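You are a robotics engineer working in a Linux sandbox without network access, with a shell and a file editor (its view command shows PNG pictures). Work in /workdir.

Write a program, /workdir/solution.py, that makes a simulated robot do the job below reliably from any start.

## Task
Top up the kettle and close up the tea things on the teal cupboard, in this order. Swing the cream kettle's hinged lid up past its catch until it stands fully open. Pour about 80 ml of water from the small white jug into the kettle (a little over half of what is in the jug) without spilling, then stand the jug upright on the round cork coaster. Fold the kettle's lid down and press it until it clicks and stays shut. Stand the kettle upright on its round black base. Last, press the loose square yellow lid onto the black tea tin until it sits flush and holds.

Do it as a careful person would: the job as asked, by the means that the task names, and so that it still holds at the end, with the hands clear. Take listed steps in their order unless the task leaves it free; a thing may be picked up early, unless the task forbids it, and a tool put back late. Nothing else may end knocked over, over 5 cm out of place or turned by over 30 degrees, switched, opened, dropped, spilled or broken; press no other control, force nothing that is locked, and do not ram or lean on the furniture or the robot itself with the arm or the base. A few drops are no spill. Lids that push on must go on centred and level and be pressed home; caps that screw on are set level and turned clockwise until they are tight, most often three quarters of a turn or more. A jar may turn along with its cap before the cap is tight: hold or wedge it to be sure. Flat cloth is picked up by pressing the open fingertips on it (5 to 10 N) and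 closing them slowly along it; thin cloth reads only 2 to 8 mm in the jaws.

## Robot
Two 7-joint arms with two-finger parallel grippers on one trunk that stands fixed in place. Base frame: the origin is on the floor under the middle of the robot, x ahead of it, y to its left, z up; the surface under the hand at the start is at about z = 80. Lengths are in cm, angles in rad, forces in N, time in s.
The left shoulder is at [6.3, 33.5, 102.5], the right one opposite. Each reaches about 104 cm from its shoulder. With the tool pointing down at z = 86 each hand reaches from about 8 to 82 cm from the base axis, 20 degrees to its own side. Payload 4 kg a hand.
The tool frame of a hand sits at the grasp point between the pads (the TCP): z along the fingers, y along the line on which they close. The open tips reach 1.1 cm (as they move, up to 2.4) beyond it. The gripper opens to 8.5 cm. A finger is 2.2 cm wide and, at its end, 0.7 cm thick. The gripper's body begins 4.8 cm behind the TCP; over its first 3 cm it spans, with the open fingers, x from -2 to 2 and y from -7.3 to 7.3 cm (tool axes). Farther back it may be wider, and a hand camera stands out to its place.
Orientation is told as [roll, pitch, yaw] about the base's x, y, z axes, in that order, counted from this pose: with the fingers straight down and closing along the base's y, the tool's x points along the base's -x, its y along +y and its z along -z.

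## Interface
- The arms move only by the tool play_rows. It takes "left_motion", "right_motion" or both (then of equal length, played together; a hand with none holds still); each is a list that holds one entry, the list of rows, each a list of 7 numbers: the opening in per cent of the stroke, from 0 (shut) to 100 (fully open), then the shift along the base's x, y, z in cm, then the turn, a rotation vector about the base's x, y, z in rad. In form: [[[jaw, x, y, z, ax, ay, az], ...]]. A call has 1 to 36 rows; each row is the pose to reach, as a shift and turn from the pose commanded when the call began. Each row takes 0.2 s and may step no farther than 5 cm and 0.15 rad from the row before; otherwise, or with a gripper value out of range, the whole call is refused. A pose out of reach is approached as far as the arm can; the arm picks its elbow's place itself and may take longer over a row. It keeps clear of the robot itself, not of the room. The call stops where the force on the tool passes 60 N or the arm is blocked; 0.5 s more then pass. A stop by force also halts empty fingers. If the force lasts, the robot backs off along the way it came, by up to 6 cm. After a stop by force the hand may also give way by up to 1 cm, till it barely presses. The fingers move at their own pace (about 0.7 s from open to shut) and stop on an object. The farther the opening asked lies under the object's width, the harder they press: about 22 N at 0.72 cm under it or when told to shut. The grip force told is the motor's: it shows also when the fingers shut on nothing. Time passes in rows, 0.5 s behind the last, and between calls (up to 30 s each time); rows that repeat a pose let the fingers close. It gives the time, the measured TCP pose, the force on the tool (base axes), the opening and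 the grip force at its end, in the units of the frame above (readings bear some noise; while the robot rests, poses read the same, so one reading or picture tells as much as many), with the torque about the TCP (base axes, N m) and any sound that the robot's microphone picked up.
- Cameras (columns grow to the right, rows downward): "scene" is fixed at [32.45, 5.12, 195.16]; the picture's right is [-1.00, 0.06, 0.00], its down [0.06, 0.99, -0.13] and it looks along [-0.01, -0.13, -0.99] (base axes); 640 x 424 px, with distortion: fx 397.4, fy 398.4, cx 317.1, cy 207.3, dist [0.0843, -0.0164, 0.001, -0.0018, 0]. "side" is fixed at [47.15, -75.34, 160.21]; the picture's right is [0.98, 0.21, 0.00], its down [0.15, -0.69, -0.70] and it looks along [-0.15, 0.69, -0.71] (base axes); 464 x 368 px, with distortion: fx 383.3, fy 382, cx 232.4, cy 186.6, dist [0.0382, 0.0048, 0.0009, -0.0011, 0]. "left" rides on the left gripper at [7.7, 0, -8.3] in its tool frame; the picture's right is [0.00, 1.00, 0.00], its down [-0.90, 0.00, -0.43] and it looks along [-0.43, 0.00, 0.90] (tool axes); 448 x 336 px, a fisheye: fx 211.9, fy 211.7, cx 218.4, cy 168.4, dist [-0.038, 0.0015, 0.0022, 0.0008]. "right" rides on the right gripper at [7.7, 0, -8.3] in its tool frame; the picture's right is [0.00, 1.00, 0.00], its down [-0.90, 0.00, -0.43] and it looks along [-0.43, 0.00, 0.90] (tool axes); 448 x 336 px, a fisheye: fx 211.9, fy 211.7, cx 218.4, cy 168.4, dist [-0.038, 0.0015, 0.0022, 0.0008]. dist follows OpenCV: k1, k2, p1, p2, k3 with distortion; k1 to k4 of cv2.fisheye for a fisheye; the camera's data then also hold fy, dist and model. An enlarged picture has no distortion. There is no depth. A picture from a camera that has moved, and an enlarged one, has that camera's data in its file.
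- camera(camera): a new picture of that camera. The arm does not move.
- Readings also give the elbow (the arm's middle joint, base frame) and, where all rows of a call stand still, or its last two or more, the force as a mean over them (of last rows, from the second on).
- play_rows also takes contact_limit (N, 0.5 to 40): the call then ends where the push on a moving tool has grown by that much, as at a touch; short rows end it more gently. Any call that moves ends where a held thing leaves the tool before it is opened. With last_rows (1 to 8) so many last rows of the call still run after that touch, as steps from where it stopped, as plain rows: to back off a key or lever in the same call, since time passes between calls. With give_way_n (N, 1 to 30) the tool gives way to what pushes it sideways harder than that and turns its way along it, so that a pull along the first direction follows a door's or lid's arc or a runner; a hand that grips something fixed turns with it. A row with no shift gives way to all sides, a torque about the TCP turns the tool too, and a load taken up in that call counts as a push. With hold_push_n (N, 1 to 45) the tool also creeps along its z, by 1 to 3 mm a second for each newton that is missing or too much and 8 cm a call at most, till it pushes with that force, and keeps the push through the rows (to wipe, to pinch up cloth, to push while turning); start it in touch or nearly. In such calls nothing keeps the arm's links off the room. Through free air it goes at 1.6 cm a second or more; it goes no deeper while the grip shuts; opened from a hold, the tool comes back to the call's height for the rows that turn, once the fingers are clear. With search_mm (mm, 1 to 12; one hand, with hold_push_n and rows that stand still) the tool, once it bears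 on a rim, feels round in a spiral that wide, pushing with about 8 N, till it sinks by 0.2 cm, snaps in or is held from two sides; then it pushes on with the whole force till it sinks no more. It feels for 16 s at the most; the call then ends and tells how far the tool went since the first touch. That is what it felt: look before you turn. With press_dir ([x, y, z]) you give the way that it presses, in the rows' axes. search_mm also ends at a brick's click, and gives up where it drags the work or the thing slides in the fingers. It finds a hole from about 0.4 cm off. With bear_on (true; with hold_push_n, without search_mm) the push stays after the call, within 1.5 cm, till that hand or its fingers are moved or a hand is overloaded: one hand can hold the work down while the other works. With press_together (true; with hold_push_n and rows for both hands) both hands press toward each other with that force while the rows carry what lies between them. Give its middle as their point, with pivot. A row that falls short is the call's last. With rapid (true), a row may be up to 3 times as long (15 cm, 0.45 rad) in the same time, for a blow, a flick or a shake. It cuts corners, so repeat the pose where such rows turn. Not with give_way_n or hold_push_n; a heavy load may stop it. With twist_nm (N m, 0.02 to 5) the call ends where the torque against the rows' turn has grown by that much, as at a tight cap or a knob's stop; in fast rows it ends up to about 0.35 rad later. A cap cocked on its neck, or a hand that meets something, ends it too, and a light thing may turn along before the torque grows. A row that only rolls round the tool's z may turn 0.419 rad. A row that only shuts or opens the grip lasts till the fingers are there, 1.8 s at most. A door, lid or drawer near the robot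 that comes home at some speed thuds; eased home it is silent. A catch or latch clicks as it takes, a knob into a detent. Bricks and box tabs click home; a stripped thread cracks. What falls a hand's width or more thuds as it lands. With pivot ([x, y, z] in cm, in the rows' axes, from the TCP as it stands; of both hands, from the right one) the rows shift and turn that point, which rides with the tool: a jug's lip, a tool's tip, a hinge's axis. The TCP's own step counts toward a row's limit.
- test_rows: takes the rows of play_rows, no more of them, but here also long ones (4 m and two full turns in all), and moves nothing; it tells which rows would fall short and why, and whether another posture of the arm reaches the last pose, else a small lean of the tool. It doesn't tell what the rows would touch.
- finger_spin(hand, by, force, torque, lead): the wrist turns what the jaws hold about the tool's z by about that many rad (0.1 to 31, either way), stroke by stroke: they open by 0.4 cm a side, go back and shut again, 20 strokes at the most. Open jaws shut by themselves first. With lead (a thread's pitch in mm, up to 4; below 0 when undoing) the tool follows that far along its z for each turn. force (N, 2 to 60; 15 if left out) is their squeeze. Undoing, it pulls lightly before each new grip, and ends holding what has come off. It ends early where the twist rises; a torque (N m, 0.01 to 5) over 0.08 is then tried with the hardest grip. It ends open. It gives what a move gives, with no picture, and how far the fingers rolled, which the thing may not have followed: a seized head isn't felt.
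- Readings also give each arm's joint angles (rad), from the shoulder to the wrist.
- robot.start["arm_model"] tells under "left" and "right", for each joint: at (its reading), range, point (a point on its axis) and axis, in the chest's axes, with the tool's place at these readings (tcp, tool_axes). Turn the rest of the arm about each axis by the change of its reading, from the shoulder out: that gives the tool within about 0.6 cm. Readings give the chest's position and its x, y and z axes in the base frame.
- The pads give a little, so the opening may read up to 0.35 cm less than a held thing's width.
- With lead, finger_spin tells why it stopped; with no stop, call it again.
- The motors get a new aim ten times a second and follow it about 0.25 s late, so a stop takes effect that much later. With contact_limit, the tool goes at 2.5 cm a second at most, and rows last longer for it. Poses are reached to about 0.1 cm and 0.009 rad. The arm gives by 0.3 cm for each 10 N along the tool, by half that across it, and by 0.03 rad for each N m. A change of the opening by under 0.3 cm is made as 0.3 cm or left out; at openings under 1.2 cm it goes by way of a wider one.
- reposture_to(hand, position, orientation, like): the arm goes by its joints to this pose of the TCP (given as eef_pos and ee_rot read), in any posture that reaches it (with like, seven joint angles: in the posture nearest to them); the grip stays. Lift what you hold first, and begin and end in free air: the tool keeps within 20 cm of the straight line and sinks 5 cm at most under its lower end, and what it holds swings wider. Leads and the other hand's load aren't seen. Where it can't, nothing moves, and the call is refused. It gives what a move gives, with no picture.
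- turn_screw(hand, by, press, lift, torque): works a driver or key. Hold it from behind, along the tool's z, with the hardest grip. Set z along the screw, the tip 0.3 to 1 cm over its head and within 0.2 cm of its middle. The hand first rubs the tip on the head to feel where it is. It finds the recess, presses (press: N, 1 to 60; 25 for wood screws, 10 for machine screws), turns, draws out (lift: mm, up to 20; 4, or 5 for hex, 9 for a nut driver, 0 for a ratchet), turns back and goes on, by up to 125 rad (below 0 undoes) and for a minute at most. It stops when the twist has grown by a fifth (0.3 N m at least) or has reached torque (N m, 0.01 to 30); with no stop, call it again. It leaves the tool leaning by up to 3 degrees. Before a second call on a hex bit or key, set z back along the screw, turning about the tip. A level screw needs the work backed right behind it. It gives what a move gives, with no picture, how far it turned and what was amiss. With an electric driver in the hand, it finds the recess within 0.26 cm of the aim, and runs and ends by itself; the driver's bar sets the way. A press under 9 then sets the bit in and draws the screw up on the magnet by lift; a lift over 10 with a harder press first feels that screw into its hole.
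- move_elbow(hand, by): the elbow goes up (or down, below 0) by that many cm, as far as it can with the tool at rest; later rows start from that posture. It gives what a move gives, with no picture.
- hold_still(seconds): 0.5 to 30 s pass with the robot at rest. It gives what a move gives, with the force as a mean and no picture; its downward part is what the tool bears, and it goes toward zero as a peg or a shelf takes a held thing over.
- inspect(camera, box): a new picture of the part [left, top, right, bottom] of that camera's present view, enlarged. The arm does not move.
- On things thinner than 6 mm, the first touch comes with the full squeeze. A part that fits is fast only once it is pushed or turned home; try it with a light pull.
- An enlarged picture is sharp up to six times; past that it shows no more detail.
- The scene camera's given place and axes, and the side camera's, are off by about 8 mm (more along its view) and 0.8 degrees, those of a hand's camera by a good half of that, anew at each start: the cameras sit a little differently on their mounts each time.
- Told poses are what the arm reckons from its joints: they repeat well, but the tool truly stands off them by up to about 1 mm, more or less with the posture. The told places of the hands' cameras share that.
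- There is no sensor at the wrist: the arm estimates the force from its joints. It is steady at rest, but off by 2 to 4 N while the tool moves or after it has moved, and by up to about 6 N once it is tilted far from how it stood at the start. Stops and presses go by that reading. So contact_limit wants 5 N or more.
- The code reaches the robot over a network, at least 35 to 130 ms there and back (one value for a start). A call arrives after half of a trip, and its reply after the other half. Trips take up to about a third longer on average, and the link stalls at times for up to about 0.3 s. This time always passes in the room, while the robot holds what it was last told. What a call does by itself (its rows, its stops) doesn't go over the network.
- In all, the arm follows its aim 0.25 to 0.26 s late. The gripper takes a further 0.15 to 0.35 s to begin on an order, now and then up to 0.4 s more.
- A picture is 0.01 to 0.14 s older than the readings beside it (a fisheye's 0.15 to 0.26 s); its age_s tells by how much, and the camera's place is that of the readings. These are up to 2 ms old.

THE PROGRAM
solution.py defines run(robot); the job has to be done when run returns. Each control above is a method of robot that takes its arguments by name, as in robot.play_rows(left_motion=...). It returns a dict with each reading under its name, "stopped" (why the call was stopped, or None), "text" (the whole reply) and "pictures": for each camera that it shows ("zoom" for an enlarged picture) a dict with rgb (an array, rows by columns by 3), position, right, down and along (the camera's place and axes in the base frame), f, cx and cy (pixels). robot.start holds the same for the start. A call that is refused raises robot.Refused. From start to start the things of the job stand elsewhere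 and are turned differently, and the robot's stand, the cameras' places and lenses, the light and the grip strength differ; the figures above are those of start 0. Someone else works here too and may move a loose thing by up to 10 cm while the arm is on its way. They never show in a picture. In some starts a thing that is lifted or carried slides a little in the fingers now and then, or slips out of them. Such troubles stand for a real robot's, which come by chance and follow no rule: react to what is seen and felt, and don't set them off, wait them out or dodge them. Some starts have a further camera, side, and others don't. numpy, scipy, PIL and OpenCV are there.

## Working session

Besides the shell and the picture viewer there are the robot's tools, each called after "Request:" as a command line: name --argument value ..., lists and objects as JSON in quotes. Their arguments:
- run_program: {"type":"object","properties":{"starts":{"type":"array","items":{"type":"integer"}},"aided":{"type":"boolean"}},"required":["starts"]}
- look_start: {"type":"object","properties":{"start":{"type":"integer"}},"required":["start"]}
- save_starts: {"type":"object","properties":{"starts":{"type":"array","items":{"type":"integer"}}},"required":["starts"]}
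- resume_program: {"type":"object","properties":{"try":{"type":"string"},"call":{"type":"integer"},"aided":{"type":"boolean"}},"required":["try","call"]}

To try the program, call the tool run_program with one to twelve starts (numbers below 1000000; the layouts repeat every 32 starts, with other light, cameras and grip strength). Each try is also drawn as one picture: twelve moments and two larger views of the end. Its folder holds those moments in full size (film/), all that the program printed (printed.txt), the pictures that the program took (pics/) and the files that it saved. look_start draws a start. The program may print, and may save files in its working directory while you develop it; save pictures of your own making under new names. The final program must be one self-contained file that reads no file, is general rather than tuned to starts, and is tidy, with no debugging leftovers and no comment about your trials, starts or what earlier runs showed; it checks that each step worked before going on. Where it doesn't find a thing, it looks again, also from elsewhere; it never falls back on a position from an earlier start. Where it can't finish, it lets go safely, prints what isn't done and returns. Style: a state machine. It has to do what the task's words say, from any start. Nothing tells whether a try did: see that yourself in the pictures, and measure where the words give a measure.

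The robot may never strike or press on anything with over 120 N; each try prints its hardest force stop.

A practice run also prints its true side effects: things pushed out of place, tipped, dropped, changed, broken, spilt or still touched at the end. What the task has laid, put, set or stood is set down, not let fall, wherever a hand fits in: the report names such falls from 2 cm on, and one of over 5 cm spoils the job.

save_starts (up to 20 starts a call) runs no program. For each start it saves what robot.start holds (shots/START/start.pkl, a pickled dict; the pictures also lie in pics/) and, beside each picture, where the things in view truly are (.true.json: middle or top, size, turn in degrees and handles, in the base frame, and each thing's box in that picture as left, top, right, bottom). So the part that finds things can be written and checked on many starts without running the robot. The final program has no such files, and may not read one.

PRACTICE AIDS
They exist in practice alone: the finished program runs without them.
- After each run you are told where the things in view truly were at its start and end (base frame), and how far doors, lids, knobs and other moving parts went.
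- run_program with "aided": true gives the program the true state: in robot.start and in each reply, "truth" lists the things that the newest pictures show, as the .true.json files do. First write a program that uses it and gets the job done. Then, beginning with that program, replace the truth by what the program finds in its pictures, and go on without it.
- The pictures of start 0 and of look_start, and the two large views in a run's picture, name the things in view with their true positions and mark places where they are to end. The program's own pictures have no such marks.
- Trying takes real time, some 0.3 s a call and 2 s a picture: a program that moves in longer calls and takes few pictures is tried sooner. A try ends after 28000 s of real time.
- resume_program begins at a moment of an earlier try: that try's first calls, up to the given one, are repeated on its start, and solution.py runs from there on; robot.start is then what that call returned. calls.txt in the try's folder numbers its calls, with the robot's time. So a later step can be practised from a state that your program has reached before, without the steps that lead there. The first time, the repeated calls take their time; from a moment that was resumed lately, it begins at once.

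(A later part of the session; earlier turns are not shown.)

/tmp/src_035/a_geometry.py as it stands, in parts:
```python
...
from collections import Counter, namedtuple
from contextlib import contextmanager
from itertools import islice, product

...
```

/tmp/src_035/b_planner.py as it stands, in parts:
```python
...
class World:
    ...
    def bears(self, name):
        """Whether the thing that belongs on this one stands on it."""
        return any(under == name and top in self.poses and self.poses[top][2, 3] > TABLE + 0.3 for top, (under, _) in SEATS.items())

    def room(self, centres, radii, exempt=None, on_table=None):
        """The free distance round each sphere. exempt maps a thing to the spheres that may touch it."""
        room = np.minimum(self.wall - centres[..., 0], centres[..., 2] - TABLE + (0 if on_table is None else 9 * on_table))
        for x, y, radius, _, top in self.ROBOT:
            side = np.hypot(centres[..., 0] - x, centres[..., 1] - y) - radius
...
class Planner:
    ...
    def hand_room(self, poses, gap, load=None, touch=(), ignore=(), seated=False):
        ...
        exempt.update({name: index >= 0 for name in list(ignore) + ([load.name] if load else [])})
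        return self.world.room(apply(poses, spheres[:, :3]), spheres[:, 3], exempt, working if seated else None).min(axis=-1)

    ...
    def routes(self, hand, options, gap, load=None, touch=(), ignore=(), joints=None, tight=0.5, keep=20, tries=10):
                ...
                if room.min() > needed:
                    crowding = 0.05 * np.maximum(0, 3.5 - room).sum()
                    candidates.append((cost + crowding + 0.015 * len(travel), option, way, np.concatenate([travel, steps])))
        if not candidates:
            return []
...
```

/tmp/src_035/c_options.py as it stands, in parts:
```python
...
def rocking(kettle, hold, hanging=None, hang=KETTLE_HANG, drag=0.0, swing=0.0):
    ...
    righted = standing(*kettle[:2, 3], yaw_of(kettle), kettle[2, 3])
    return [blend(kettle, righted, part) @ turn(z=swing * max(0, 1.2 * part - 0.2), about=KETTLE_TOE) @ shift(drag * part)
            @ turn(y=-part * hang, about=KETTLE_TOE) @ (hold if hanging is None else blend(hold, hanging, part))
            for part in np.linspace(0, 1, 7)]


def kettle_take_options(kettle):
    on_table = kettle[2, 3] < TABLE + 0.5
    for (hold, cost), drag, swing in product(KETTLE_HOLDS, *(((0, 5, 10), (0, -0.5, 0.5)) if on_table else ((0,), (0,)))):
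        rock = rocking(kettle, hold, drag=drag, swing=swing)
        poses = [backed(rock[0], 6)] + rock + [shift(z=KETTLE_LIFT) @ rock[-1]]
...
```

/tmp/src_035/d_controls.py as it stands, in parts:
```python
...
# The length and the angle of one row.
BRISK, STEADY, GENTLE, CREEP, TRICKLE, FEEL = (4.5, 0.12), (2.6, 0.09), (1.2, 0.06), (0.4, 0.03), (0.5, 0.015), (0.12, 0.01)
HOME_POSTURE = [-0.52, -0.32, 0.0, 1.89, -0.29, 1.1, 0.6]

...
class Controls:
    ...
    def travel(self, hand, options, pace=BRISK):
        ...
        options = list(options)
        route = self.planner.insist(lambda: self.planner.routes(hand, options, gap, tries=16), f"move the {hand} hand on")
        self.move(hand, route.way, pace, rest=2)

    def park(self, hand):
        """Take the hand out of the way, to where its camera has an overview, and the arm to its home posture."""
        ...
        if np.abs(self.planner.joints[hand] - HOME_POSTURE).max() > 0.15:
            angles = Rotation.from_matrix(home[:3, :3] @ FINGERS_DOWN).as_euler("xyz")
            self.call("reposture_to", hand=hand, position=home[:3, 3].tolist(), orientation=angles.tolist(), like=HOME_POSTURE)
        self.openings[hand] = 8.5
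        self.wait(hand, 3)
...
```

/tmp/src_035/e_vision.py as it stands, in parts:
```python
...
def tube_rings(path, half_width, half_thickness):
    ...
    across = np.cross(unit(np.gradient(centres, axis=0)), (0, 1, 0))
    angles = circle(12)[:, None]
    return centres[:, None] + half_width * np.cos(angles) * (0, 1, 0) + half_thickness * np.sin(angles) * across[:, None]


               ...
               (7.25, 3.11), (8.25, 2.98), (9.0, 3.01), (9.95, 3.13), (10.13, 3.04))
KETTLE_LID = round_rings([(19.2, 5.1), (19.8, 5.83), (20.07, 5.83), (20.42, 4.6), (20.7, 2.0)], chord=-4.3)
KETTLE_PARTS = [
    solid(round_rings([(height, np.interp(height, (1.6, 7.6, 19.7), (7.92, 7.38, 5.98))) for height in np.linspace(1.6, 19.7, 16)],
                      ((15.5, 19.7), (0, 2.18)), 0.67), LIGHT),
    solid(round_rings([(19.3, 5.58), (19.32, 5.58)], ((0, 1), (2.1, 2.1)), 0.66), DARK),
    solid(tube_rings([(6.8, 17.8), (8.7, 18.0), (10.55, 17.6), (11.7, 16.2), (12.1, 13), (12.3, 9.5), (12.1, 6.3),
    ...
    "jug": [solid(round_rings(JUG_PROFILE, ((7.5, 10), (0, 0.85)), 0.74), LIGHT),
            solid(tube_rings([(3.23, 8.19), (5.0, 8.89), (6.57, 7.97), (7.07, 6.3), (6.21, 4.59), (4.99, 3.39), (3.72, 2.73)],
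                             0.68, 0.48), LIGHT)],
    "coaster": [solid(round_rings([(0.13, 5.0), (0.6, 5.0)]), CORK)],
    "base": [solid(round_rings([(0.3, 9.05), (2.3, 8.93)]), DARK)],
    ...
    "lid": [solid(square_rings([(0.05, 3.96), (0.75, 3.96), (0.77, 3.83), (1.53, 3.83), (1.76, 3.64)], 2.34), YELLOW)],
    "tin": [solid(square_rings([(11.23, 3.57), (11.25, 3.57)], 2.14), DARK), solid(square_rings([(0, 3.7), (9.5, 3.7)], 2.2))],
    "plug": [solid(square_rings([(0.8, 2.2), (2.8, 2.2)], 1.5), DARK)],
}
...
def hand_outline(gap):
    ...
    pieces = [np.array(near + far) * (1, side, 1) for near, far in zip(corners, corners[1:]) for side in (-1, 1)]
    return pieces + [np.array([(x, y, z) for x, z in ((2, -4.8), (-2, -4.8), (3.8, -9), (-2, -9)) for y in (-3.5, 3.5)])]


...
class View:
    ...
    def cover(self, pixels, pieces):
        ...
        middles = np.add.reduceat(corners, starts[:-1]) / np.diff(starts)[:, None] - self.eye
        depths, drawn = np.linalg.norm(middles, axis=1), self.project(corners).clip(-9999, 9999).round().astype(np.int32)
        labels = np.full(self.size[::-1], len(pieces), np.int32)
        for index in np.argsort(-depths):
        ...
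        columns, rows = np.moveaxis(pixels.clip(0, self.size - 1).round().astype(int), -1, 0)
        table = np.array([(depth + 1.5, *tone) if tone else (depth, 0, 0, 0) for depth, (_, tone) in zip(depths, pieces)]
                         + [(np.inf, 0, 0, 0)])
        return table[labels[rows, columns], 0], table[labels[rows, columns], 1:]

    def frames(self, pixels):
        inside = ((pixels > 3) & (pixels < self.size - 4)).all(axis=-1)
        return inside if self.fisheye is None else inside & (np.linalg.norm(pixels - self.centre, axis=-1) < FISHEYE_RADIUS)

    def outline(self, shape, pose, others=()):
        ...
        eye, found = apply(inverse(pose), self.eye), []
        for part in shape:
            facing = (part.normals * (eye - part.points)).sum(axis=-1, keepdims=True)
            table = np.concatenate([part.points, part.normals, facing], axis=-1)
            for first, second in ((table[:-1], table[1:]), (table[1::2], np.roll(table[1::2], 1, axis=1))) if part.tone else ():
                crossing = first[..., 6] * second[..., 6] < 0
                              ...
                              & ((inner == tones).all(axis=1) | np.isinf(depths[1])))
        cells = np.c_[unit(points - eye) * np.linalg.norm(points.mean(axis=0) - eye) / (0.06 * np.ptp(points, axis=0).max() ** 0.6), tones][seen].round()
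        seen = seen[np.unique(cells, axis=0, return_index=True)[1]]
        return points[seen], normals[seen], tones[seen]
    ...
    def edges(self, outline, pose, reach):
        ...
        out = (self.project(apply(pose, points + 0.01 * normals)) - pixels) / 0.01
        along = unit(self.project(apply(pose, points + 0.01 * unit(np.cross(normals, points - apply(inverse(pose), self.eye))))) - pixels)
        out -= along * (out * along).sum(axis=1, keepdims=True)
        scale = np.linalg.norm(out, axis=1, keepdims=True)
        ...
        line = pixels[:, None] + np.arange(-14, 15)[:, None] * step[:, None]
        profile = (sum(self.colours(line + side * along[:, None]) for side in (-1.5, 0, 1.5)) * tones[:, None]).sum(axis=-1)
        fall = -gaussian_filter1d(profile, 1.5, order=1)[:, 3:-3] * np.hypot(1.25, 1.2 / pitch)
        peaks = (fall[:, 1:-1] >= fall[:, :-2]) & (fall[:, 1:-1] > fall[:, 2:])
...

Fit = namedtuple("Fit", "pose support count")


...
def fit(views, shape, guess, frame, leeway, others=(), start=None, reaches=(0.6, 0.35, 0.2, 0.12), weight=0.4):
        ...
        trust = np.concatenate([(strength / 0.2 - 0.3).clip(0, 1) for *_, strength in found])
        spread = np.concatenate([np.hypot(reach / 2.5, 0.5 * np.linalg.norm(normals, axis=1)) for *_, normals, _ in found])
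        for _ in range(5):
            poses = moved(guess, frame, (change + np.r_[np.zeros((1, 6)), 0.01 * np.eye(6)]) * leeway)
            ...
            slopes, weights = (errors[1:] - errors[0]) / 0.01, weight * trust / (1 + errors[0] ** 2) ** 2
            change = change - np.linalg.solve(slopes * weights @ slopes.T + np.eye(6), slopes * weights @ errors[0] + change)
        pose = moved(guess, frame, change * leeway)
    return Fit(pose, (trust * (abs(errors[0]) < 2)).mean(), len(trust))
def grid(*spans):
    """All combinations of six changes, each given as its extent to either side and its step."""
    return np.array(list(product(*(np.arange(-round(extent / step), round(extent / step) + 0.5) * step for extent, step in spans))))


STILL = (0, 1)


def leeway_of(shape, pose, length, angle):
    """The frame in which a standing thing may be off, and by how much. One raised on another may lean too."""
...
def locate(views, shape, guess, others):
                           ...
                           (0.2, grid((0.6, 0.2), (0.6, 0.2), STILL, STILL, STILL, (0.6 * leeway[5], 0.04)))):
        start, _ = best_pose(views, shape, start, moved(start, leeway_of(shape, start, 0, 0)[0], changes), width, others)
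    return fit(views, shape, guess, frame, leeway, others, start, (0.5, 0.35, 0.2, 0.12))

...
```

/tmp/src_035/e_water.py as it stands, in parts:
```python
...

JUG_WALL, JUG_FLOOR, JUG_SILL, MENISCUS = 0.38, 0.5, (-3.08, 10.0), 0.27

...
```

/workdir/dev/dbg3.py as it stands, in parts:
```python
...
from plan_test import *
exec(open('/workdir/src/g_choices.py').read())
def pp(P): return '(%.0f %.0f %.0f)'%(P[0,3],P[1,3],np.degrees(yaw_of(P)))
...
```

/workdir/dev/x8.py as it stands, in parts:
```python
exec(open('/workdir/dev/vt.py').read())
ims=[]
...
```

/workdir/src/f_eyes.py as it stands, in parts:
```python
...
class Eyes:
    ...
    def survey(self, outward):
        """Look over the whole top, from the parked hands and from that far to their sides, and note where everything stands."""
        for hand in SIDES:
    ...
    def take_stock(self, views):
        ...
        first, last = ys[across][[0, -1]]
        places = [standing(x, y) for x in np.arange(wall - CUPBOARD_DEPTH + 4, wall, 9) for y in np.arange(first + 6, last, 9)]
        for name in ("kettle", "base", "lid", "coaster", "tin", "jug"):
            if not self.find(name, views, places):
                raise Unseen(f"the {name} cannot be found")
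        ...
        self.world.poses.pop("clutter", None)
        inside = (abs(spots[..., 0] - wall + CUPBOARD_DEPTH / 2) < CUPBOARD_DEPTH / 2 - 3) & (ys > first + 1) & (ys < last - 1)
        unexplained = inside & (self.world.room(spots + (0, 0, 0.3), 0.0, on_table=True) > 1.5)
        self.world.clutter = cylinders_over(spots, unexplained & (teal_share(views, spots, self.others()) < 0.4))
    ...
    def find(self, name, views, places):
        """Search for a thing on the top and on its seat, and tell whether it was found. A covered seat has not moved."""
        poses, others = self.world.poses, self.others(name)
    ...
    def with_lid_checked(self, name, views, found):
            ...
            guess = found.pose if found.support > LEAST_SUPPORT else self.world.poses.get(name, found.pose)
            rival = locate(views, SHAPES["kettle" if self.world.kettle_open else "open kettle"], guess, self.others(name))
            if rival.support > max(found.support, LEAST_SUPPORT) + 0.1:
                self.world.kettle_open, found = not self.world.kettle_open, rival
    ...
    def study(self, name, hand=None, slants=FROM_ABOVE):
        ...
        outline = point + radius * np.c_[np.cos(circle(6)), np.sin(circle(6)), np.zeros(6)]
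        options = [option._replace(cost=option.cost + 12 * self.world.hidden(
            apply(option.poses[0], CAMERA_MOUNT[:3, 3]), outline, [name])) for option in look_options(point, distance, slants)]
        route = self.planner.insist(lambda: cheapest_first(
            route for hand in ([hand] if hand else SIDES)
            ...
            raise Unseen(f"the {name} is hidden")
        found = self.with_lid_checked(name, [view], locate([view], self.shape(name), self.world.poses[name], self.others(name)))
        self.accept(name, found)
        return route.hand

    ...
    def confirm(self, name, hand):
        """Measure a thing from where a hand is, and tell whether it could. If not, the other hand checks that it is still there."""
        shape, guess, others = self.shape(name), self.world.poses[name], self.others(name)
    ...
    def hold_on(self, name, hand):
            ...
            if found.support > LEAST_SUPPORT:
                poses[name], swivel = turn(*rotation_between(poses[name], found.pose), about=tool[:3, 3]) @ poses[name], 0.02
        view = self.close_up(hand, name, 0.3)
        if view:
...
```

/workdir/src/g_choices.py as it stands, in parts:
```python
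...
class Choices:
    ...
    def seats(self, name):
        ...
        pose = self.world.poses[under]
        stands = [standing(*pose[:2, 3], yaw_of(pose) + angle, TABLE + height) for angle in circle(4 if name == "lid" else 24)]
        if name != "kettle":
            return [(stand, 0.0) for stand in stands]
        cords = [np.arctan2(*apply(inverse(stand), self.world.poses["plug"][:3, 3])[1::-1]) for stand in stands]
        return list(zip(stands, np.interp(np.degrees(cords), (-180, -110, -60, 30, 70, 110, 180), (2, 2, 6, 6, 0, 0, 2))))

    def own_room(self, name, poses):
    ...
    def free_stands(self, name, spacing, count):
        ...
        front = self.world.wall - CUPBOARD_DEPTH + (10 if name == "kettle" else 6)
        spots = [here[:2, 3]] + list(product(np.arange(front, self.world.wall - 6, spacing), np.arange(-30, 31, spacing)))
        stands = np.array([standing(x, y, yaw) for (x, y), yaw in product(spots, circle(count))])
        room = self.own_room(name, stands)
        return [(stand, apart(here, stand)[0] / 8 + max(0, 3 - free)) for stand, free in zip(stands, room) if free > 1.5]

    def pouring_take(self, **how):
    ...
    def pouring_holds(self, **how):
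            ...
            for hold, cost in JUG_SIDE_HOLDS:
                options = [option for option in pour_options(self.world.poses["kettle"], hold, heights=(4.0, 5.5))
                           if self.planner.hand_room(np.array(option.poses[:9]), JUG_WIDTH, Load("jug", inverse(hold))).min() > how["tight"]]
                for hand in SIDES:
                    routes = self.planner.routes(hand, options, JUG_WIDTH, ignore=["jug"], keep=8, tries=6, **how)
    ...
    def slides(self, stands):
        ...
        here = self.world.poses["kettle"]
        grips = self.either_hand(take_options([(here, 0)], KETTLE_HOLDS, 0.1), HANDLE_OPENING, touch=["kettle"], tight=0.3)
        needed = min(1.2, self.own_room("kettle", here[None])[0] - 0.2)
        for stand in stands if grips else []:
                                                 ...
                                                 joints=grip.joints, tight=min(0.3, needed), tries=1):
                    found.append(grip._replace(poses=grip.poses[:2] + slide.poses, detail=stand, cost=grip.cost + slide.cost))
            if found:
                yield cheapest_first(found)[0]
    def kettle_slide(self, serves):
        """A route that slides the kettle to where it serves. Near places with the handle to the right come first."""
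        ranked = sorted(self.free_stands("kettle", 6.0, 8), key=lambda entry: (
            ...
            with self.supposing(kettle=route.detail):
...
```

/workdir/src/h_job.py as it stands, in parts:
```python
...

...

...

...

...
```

```bash
cd /workdir; cat > /tmp/t1.py <<'E'
import sys; sys.path.insert(0,'/workdir/dev')
from ed import *
B,C,D,E,W,F,G,H='b_planner.py','c_options.py','d_controls.py','e_vision.py','e_water.py','f_eyes.py','g_choices.py','h_job.py'
sub(B,'''self.poses[top][2, 3] > TABLE + 0.3 for top, (under, _) in SEATS.items())''','''self.poses[top][2, 3] > TABLE + 0.3
                   for top, (under, _) in SEATS.items())''')
sub(B,'''    def room(self, centres, radii, exempt=None, on_table=None):
        """The free distance round each sphere. exempt maps a thing to the spheres that may touch it."""
        room = np.minimum(self.wall - centres[..., 0], centres[..., 2] - TABLE + (0 if on_table is None else 9 * on_table))
''','''    def room(self, centres, radii, exempt=None, on_table=False):
        """The free distance round each sphere. exempt maps a thing to the spheres that may touch it."""
        room = np.minimum(self.wall - centres[..., 0], centres[..., 2] - TABLE + 9 * on_table)
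''')
sub(B,'''spheres[:, 3], exempt, working if seated else None).min(axis=-1)''','''spheres[:, 3], exempt, working & seated).min(axis=-1)''')
sub(B,'''                    crowding = 0.05 * np.maximum(0, 3.5 - room).sum()
                    candidates.append((cost + crowding + 0.015 * len(travel), option, way, np.concatenate([travel, steps])))
''','''                    toll = 0.05 * np.maximum(0, 3.5 - room).sum() + 0.015 * len(travel)
                    candidates.append((cost + toll, option, way, np.concatenate([travel, steps])))
''')
sub(C,'''    return [blend(kettle, righted, part) @ turn(z=swing * max(0, 1.2 * part - 0.2), about=KETTLE_TOE) @ shift(drag * part)
            @ turn(y=-part * hang, about=KETTLE_TOE) @ (hold if hanging is None else blend(hold, hanging, part))
''','''    return [blend(kettle, righted, part) @ turn(z=swing * max(0, 1.2 * part - 0.2), about=KETTLE_TOE)
            @ shift(drag * part) @ turn(y=-part * hang, about=KETTLE_TOE)
            @ (hold if hanging is None else blend(hold, hanging, part))
''')
sub(C,'''    on_table = kettle[2, 3] < TABLE + 0.5
    for (hold, cost), drag, swing in product(KETTLE_HOLDS, *(((0, 5, 10), (0, -0.5, 0.5)) if on_table else ((0,), (0,)))):
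''','''    """Take the kettle by its handle, rock it over and lift it. On the bare top it may be dragged and swung too."""
    drags, swings = ((0, 5, 10), (0, -0.5, 0.5)) if kettle[2, 3] < TABLE + 0.5 else ((0,), (0,))
    for (hold, cost), drag, swing in product(KETTLE_HOLDS, drags, swings):
''')
sub(D,'''BRISK, STEADY, GENTLE, CREEP, TRICKLE, FEEL = (4.5, 0.12), (2.6, 0.09), (1.2, 0.06), (0.4, 0.03), (0.5, 0.015), (0.12, 0.01)
''','''BRISK, STEADY, GENTLE = (4.5, 0.12), (2.6, 0.09), (1.2, 0.06)
CREEP, TRICKLE, FEEL = (0.4, 0.03), (0.5, 0.015), (0.12, 0.01)
''')
sub(D,'''self.planner.routes(hand, options, gap, tries=16), f"move the {hand} hand on")''','''self.planner.routes(hand, options, gap, tries=16), f"move the {hand} hand")''')
sub(D,'''            angles = Rotation.from_matrix(home[:3, :3] @ FINGERS_DOWN).as_euler("xyz")
            self.call("reposture_to", hand=hand, position=home[:3, 3].tolist(), orientation=angles.tolist(), like=HOME_POSTURE)
''','''            angles = Rotation.from_matrix(home[:3, :3] @ FINGERS_DOWN).as_euler("xyz").tolist()
            self.call("reposture_to", hand=hand, position=home[:3, 3].tolist(), orientation=angles, like=HOME_POSTURE)
''')
sub(E,'''    angles = circle(12)[:, None]
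    return centres[:, None] + half_width * np.cos(angles) * (0, 1, 0) + half_thickness * np.sin(angles) * across[:, None]
''','''    cosines, sines = np.cos(circle(12))[:, None], np.sin(circle(12))[:, None]
    return centres[:, None] + half_width * cosines * (0, 1, 0) + half_thickness * sines * across[:, None]
''')
sub(E,'''KETTLE_LID = round''','''JUG_HANDLE = [(3.23, 8.19), (5.0, 8.89), (6.57, 7.97), (7.07, 6.3), (6.21, 4.59), (4.99, 3.39), (3.72, 2.73)]
KETTLE_PROFILE = [(z, np.interp(z, (1.6, 7.6, 19.7), (7.92, 7.38, 5.98))) for z in np.linspace(1.6, 19.7, 16)]
KETTLE_LID = round''')
sub(E,'''    solid(round_rings([(height, np.interp(height, (1.6, 7.6, 19.7), (7.92, 7.38, 5.98))) for height in np.linspace(1.6, 19.7, 16)],
                      ((15.5, 19.7), (0, 2.18)), 0.67), LIGHT),
''','''    solid(round_rings(KETTLE_PROFILE, ((15.5, 19.7), (0, 2.18)), 0.67), LIGHT),
''')
sub(E,'''            solid(tube_rings([(3.23, 8.19), (5.0, 8.89), (6.57, 7.97), (7.07, 6.3), (6.21, 4.59), (4.99, 3.39), (3.72, 2.73)],
                             0.68, 0.48), LIGHT)],
''','''            solid(tube_rings(JUG_HANDLE, 0.68, 0.48), LIGHT)],
''')
sub(E,'''2.14), DARK), solid(square_rings([(0, 3.7)''','''2.14), DARK),
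            solid(square_rings([(0, 3.7)''')
sub(E,'''    return pieces + [np.array([(x, y, z) for x, z in ((2, -4.8), (-2, -4.8), (3.8, -9), (-2, -9)) for y in (-3.5, 3.5)])]
''','''    palm = [(x, y, z) for x, z in ((2, -4.8), (-2, -4.8), (3.8, -9), (-2, -9)) for y in (-3.5, 3.5)]
    return pieces + [np.array(palm)]
''')
sub(E,'''        depths, drawn = np.linalg.norm(middles, axis=1), self.project(corners).clip(-9999, 9999).round().astype(np.int32)
''','''        depths = np.linalg.norm(middles, axis=1)
        drawn = self.project(corners).clip(-9999, 9999).round().astype(np.int32)
''')
sub(E,'''        table = np.array([(depth + 1.5, *tone) if tone else (depth, 0, 0, 0) for depth, (_, tone) in zip(depths, pieces)]
                         + [(np.inf, 0, 0, 0)])
''','''        table = np.array([(depth + 1.5, *tone) if tone else (depth, 0, 0, 0)
                          for depth, (_, tone) in zip(depths, pieces)] + [(np.inf, 0, 0, 0)])
''')
sub(E,'''        return inside if self.fisheye is None else inside & (np.linalg.norm(pixels - self.centre, axis=-1) < FISHEYE_RADIUS)
''','''        return inside & ((self.fisheye is None) | (np.linalg.norm(pixels - self.centre, axis=-1) < FISHEYE_RADIUS))
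''')
sub(E,'''        for part in shape:
            facing =''','''        for part in (part for part in shape if part.tone):
            facing =''')
sub(E,'''np.roll(table[1::2], 1, axis=1))) if part.tone else ():''','''np.roll(table[1::2], 1, axis=1))):''')
sub(E,'''        cells = np.c_[unit(points - eye) * np.linalg.norm(points.mean(axis=0) - eye) / (0.06 * np.ptp(points, axis=0).max() ** 0.6), tones][seen].round()
''','''        spacing = 0.06 * np.ptp(points, axis=0).max() ** 0.6 / np.linalg.norm(points.mean(axis=0) - eye)
        cells = np.c_[unit(points - eye) / spacing, tones][seen].round()
''')
sub(E,'''        along = unit(self.project(apply(pose, points + 0.01 * unit(np.cross(normals, points - apply(inverse(pose), self.eye))))) - pixels)
''','''        tangents = unit(np.cross(normals, points - apply(inverse(pose), self.eye)))
        along = unit(self.project(apply(pose, points + 0.01 * tangents)) - pixels)
''')
sub(E,'''        profile = (sum(self.colours(line + side * along[:, None]) for side in (-1.5, 0, 1.5)) * tones[:, None]).sum(axis=-1)
''','''        colours = sum(self.colours(line + side * along[:, None]) for side in (-1.5, 0, 1.5))
        profile = (colours * tones[:, None]).sum(axis=-1)
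''')
sub(E,'''        spread = np.concatenate([np.hypot(reach / 2.5, 0.5 * np.linalg.norm(normals, axis=1)) for *_, normals, _ in found])
''','''        pixel_sizes = np.concatenate([np.linalg.norm(normals, axis=1) for *_, normals, _ in found])
        spread = np.hypot(reach / 2.5, 0.5 * pixel_sizes)
''')
sub(E,'''            change = change - np.linalg.solve(slopes * weights @ slopes.T + np.eye(6), slopes * weights @ errors[0] + change)
''','''            weighted = slopes * weights
            change = change - np.linalg.solve(weighted @ slopes.T + np.eye(6), weighted @ errors[0] + change)
''')
sub(E,'''    return np.array(list(product(*(np.arange(-round(extent / step), round(extent / step) + 0.5) * step for extent, step in spans))))
''','''    values = [np.arange(-round(extent / step), round(extent / step) + 0.5) * step for extent, step in spans]
    return np.array(list(product(*values)))
''')
sub(E,'''        start, _ = best_pose(views, shape, start, moved(start, leeway_of(shape, start, 0, 0)[0], changes), width, others)
''','''        poses = moved(start, leeway_of(shape, start, 0, 0)[0], changes)
        start, _ = best_pose(views, shape, start, poses, width, others)
''')
sub(E,'''STILL = (0, 1)


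def leeway''','''def leeway''')
sub(E,'''Fit = namedtuple("Fit", "pose support count")
''','''# ----------------------------------------------------------------------------- fitting shapes to pictures

Fit = namedtuple("Fit", "pose support count")
STILL = (0, 1)
''')
sub(W,'''tilts)



def''','''tilts)


def''')
sub(W,'(-3.08, 10.0)','(-3.12, 10.0)')
sub(F,'''"""Look over the whole top, from the parked hands and from that far to their sides, and note where everything stands."""''','''"""Look over the whole top, from the parked hands and from that far to each side, and take stock."""''')
sub(F,'''        places = [standing(x, y) for x in np.arange(wall - CUPBOARD_DEPTH + 4, wall, 9) for y in np.arange(first + 6, last, 9)]
''','''        places = [standing(x, y) for x in np.arange(wall - CUPBOARD_DEPTH + 4, wall, 9)
                  for y in np.arange(first + 6, last, 9)]
''')
sub(F,'''        inside = (abs(spots[..., 0] - wall + CUPBOARD_DEPTH / 2) < CUPBOARD_DEPTH / 2 - 3) & (ys > first + 1) & (ys < last - 1)
''','''        inside = np.outer((xs > wall - CUPBOARD_DEPTH + 3) & (xs < wall - 3), (ys > first + 1) & (ys < last - 1))
''')
sub(F,'''"""Search for a thing on the top and on its seat, and tell whether it was found. A covered seat has not moved."""''','''"""Search for a thing on the top and on its seat, and tell whether it was found. A covered seat stays put."""''')
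sub(F,'''            rival = locate(views, SHAPES["kettle" if self.world.kettle_open else "open kettle"], guess, self.others(name))
''','''            other_shape = SHAPES["kettle" if self.world.kettle_open else "open kettle"]
            rival = locate(views, other_shape, guess, self.others(name))
''')
sub(F,'''        options = [option._replace(cost=option.cost + 12 * self.world.hidden(
            apply(option.poses[0], CAMERA_MOUNT[:3, 3]), outline, [name])) for option in look_options(point, distance, slants)]
''','''        options = [Option(poses, cost + 12 * self.world.hidden(apply(poses[0], CAMERA_MOUNT[:3, 3]), outline, [name]))
                   for poses, cost, _ in look_options(point, distance, slants)]
''')
sub(F,'''        found = self.with_lid_checked(name, [view], locate([view], self.shape(name), self.world.poses[name], self.others(name)))
        self.accept(name, found)
''','''        found = locate([view], self.shape(name), self.world.poses[name], self.others(name))
        self.accept(name, self.with_lid_checked(name, [view], found))
''')
sub(F,'''"""Measure a thing from where a hand is, and tell whether it could. If not, the other hand checks that it is still there."""''','''"""Measure a thing from where a hand is, and tell whether it could. If not, the other checks that it is there."""''')
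sub(F,'''                poses[name], swivel = turn(*rotation_between(poses[name], found.pose), about=tool[:3, 3]) @ poses[name], 0.02
''','''                poses[name] = turn(*rotation_between(poses[name], found.pose), about=tool[:3, 3]) @ poses[name]
                swivel = 0.02
''')
sub(G,'''        stands = [standing(*pose[:2, 3], yaw_of(pose) + angle, TABLE + height) for angle in circle(4 if name == "lid" else 24)]
''','''        yaws = yaw_of(pose) + circle(4 if name == "lid" else 24)
        stands = [standing(*pose[:2, 3], yaw, TABLE + height) for yaw in yaws]
''')
sub(G,'''        return list(zip(stands, np.interp(np.degrees(cords), (-180, -110, -60, 30, 70, 110, 180), (2, 2, 6, 6, 0, 0, 2))))
''','''        costs = np.interp(np.degrees(cords), (-180, -110, -60, 30, 70, 110, 180), (2, 2, 6, 6, 0, 0, 2))
        return list(zip(stands, costs))
''')
sub(G,'''        spots = [here[:2, 3]] + list(product(np.arange(front, self.world.wall - 6, spacing), np.arange(-30, 31, spacing)))
''','''        spots = [here[:2, 3], *product(np.arange(front, self.world.wall - 6, spacing), np.arange(-30, 31, spacing))]
''')
sub(G,'''        room = self.own_room(name, stands)
        return [(stand, apart(here, stand)[0] / 8 + max(0, 3 - free)) for stand, free in zip(stands, room) if free > 1.5]
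''','''        return [(stand, apart(here, stand)[0] / 8 + max(0, 3 - room))
                for stand, room in zip(stands, self.own_room(name, stands)) if room > 1.5]
''')
sub(G,'''                options = [option for option in pour_options(self.world.poses["kettle"], hold, heights=(4.0, 5.5))
                           if self.planner.hand_room(np.array(option.poses[:9]), JUG_WIDTH, Load("jug", inverse(hold))).min() > how["tight"]]
''','''                load = Load("jug", inverse(hold))
                options = [option for option in pour_options(self.world.poses["kettle"], hold, heights=(4.0, 5.5))
                           if self.planner.hand_room(np.array(option.poses[:9]), JUG_WIDTH, load).min() > how["tight"]]
''')
sub(G,'''        grips = self.either_hand(take_options([(here, 0)], KETTLE_HOLDS, 0.1), HANDLE_OPENING, touch=["kettle"], tight=0.3)
''','''        options = take_options([(here, 0)], KETTLE_HOLDS, 0.1)
        grips = self.either_hand(options, HANDLE_OPENING, touch=["kettle"], tight=0.3)
''')
sub(G,'''                    found.append(grip._replace(poses=grip.poses[:2] + slide.poses, detail=stand, cost=grip.cost + slide.cost))
''','''                    poses = grip.poses[:2] + slide.poses
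                    found.append(grip._replace(poses=poses, detail=stand, cost=grip.cost + slide.cost))
''')
sub(G,'''        ranked = sorted(self.free_stands("kettle", 6.0, 8), key=lambda entry: (
            entry[1] + 1.5 * entry[0][1, 0] + max(0, entry[0][0, 3] - 50) / 4 + self.planner.random.uniform(0, self.planner.effort)))
        for route in islice(self.slides(stand for stand, _ in ranked), 8):
''','''        def rank(entry):
            stand, cost = entry
            chance = self.planner.random.uniform(0, self.planner.effort)
            return cost + 1.5 * stand[1, 0] + max(0, stand[0, 3] - 50) / 4 + chance

        ranked = sorted(self.free_stands("kettle", 6.0, 8), key=rank)
        for route in islice(self.slides(stand for stand, _ in ranked), 8):
''')
sub(H,'''KNOB_WIDTHS, HANDLE_WIDTHS, NECK_WIDTHS, BELLY_WIDTHS, LID_WIDTHS = (1.9, 2.8), (1.9, 2.8), (5.6, 6.7), (6.4, 7.6), (7.8, 8.35)
''','''# What the fingers read when they have shut on each part.
KNOB_WIDTHS, HANDLE_WIDTHS, LID_WIDTHS = (1.9, 2.8), (1.9, 2.8), (7.8, 8.35)
NECK_WIDTHS, BELLY_WIDTHS = (5.6, 6.7), (6.4, 7.6)
''')
sub(H,'''        route = self.planner.insist(lambda: self.choices.puts(self.held, self.hand, self.hold, stands, onto, self.hang(), tight=tight),
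                                    f"set the {self.held} down")
''','''        route = self.planner.insist(
            lambda: self.choices.puts(self.held, self.hand, self.hold, stands, onto, self.hang(), tight=tight),
            f"set the {self.held} down")
''')
sub(H,'''"""The place near a stand where the held lid sinks level over the tin's neck. It is lifted between tries, not to drag the tin."""''','''"""The place near a stand where the held lid sinks level over the tin's neck.

        The lid is lifted from one place to the next, so as not to drag the tin.
        """''')
sub(H,'''        route = self.planner.insist(lambda: self.choices.either_hand(press_options(point), 0, touch=names, tight=0.2), "press")
''','''        route = self.planner.insist(lambda: self.choices.either_hand(press_options(point), 0, touch=names, tight=0.2),
                                    f"press on the {names[0]}")
''')
sub(H,'''        self.take("jug", self.planner.insist(lambda: self.choices.pouring_take(tight=0.4), "take the jug"), BELLY_WIDTHS)
''','''        route = self.planner.insist(lambda: self.choices.pouring_take(tight=0.4), "take the jug")
        self.take("jug", route, BELLY_WIDTHS)
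''')
sub(H,'''self.choices.pours(hand, self.hold, tight=0.3, tries=16), "bring the jug over the kettle")''','''self.choices.pours(hand, self.hold, tight=0.3, tries=16),
                                    "bring the jug over the kettle")''')
sub(H,'''self.choices.transfers("jug", stands, ["coaster"], tight=0.3), "move the jug to the coaster")''','''self.choices.transfers("jug", stands, ["coaster"], tight=0.3),
                                      "move the jug to the coaster")''')
sub(H,'''        take, _ = self.planner.insist(lambda: self.choices.transfers("lid", self.choices.seats("lid"), ["tin"], tight=0.2),
                                      "carry the yellow lid")
''','''        stands = self.choices.seats("lid")
        take, _ = self.planner.insist(lambda: self.choices.transfers("lid", stands, ["tin"], tight=0.2),
                                      "carry the yellow lid")
''')
between(H,'''    def recover(self):''','''    # ------------------------------------------------------------------------- states''','')
sub(H,'''        self.visits["survey"] = 0
        return self.after_survey
''','''        self.visits["survey"] = 0
        return self.resume_at

    def recover(self):
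        """After a trouble: set down what is held, let go and draw back."""
        if self.held and self.controls.gap(self.hand) > 1.0:
            self.track()
            if np.linalg.norm((self.world.poses[self.held] - self.taken_from)[:2, 3]) > 1.5:
                stands = [(self.taken_from, 0)] + self.choices.free_stands(self.held, 7.0, 8)
                self.taken_from, _ = self.carry(stands, tight=-1)
            self.lower(self.taken_from)
        elif self.hand:
            self.let_go(min(8.5, self.controls.gap(self.hand) + 2.5), 7)
        self.park()
        self.visits["recover"] = 0
        return "survey"
''')
sub(H,'''self.after_survey, self.visits = "arrange", Counter()''','''self.resume_at, self.visits = "arrange", Counter()''')
between(H,'''# Where to go on after a trouble''',None,'''# The steps of the job, each with its states.
STEPS = {"opening the kettle and pouring the water": ("arrange", "open_lid", "take_jug", "pour"),
         "standing the jug on the coaster": ("set_jug", "check_jug"),
         "shutting the kettle": ("close_lid",),
         "standing the kettle on its base": ("move_kettle", "check_kettle"),
         "pressing the lid onto the tin": ("set_lid", "press_lid"),
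         "the last check": ("review",)}
# Where to go on after a trouble, if not in the same state.
RETRY = {"open_lid": "arrange", "take_jug": "arrange", "pour": "arrange", "set_jug": "check_jug",
         "move_kettle": "check_kettle", "press_lid": "set_lid"}
MOST_VISITS = 7


def run(robot):
    job, state = Job(robot), "survey"
    while state != "done" and job.visits[state] < MOST_VISITS:
        job.visits[state] += 1
        if state not in ("survey", "recover"):
            job.resume_at = RETRY.get(state, state)
        try:
            state = getattr(job, state)()
        except Trouble as trouble:
            print(f"{state}: {trouble}")
            state = "recover"
    if state != "done":
        with suppress(Trouble):
            job.recover()
        unfinished = dropwhile(lambda step: job.resume_at not in STEPS[step], STEPS)
        print("Not done: " + "; ".join(unfinished))
''')
sub('a_geometry.py','from contextlib import contextmanager','from contextlib import contextmanager, suppress')
sub('a_geometry.py','from itertools import islice','from itertools import dropwhile, islice')
E
python /tmp/t1.py && awk 'length>120{print FILENAME":"FNR": "$0}' src/*
```

```text
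src/f_eyes.py:155:         """Measure a thing from where a hand is, and tell whether it could. If not, the other checks that it is there."""
```

```bash
cd /workdir; python - <<'E'
import sys; sys.path.insert(0,'/workdir/dev')
from ed import *
sub('f_eyes.py','''"""Measure a thing from where a hand is, and tell whether it could. If not, the other checks that it is there."""''','''"""Measure a thing from where a hand is, and tell whether it could. If not, the other hand checks on it."""''')
E
cat > dev/r_go.py <<'E'

def run(robot):
    global Job
    job,state=restore(robot,STATE)
    job.resume_at=getattr(job,'resume_at','arrange')
    for n in STOP: setattr(job,n,lambda:'done')
    survey=job.survey
    def first(): job.survey=survey; job.visits['survey']=0; return state
    job.survey=first; Job=lambda robot:job
    plain_run(robot)
E
for f in src/*.py; do python - "$f" <<'E'
import sys
p=sys.argv[1]; s=open(p).read().strip('\n')+'\n'+('' if 'h_job' in p else '\n\n'); open(p,'w').write(s)
E
done
./build.sh; python - <<'E'
import re
s=open('/workdir/solution.py').read()
print([s[:m.start()].count('\n') for m in re.finditer(r'\n\n\n\n',s)], [s[:m.start()].count('\n') for m in re.finditer(r'[^\n]\n\n?(def|class) ',s)])
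E
./build.sh dev/spy.py
```

```text
1744 solution.py
[] [35, 214]
1811 solution.py
```

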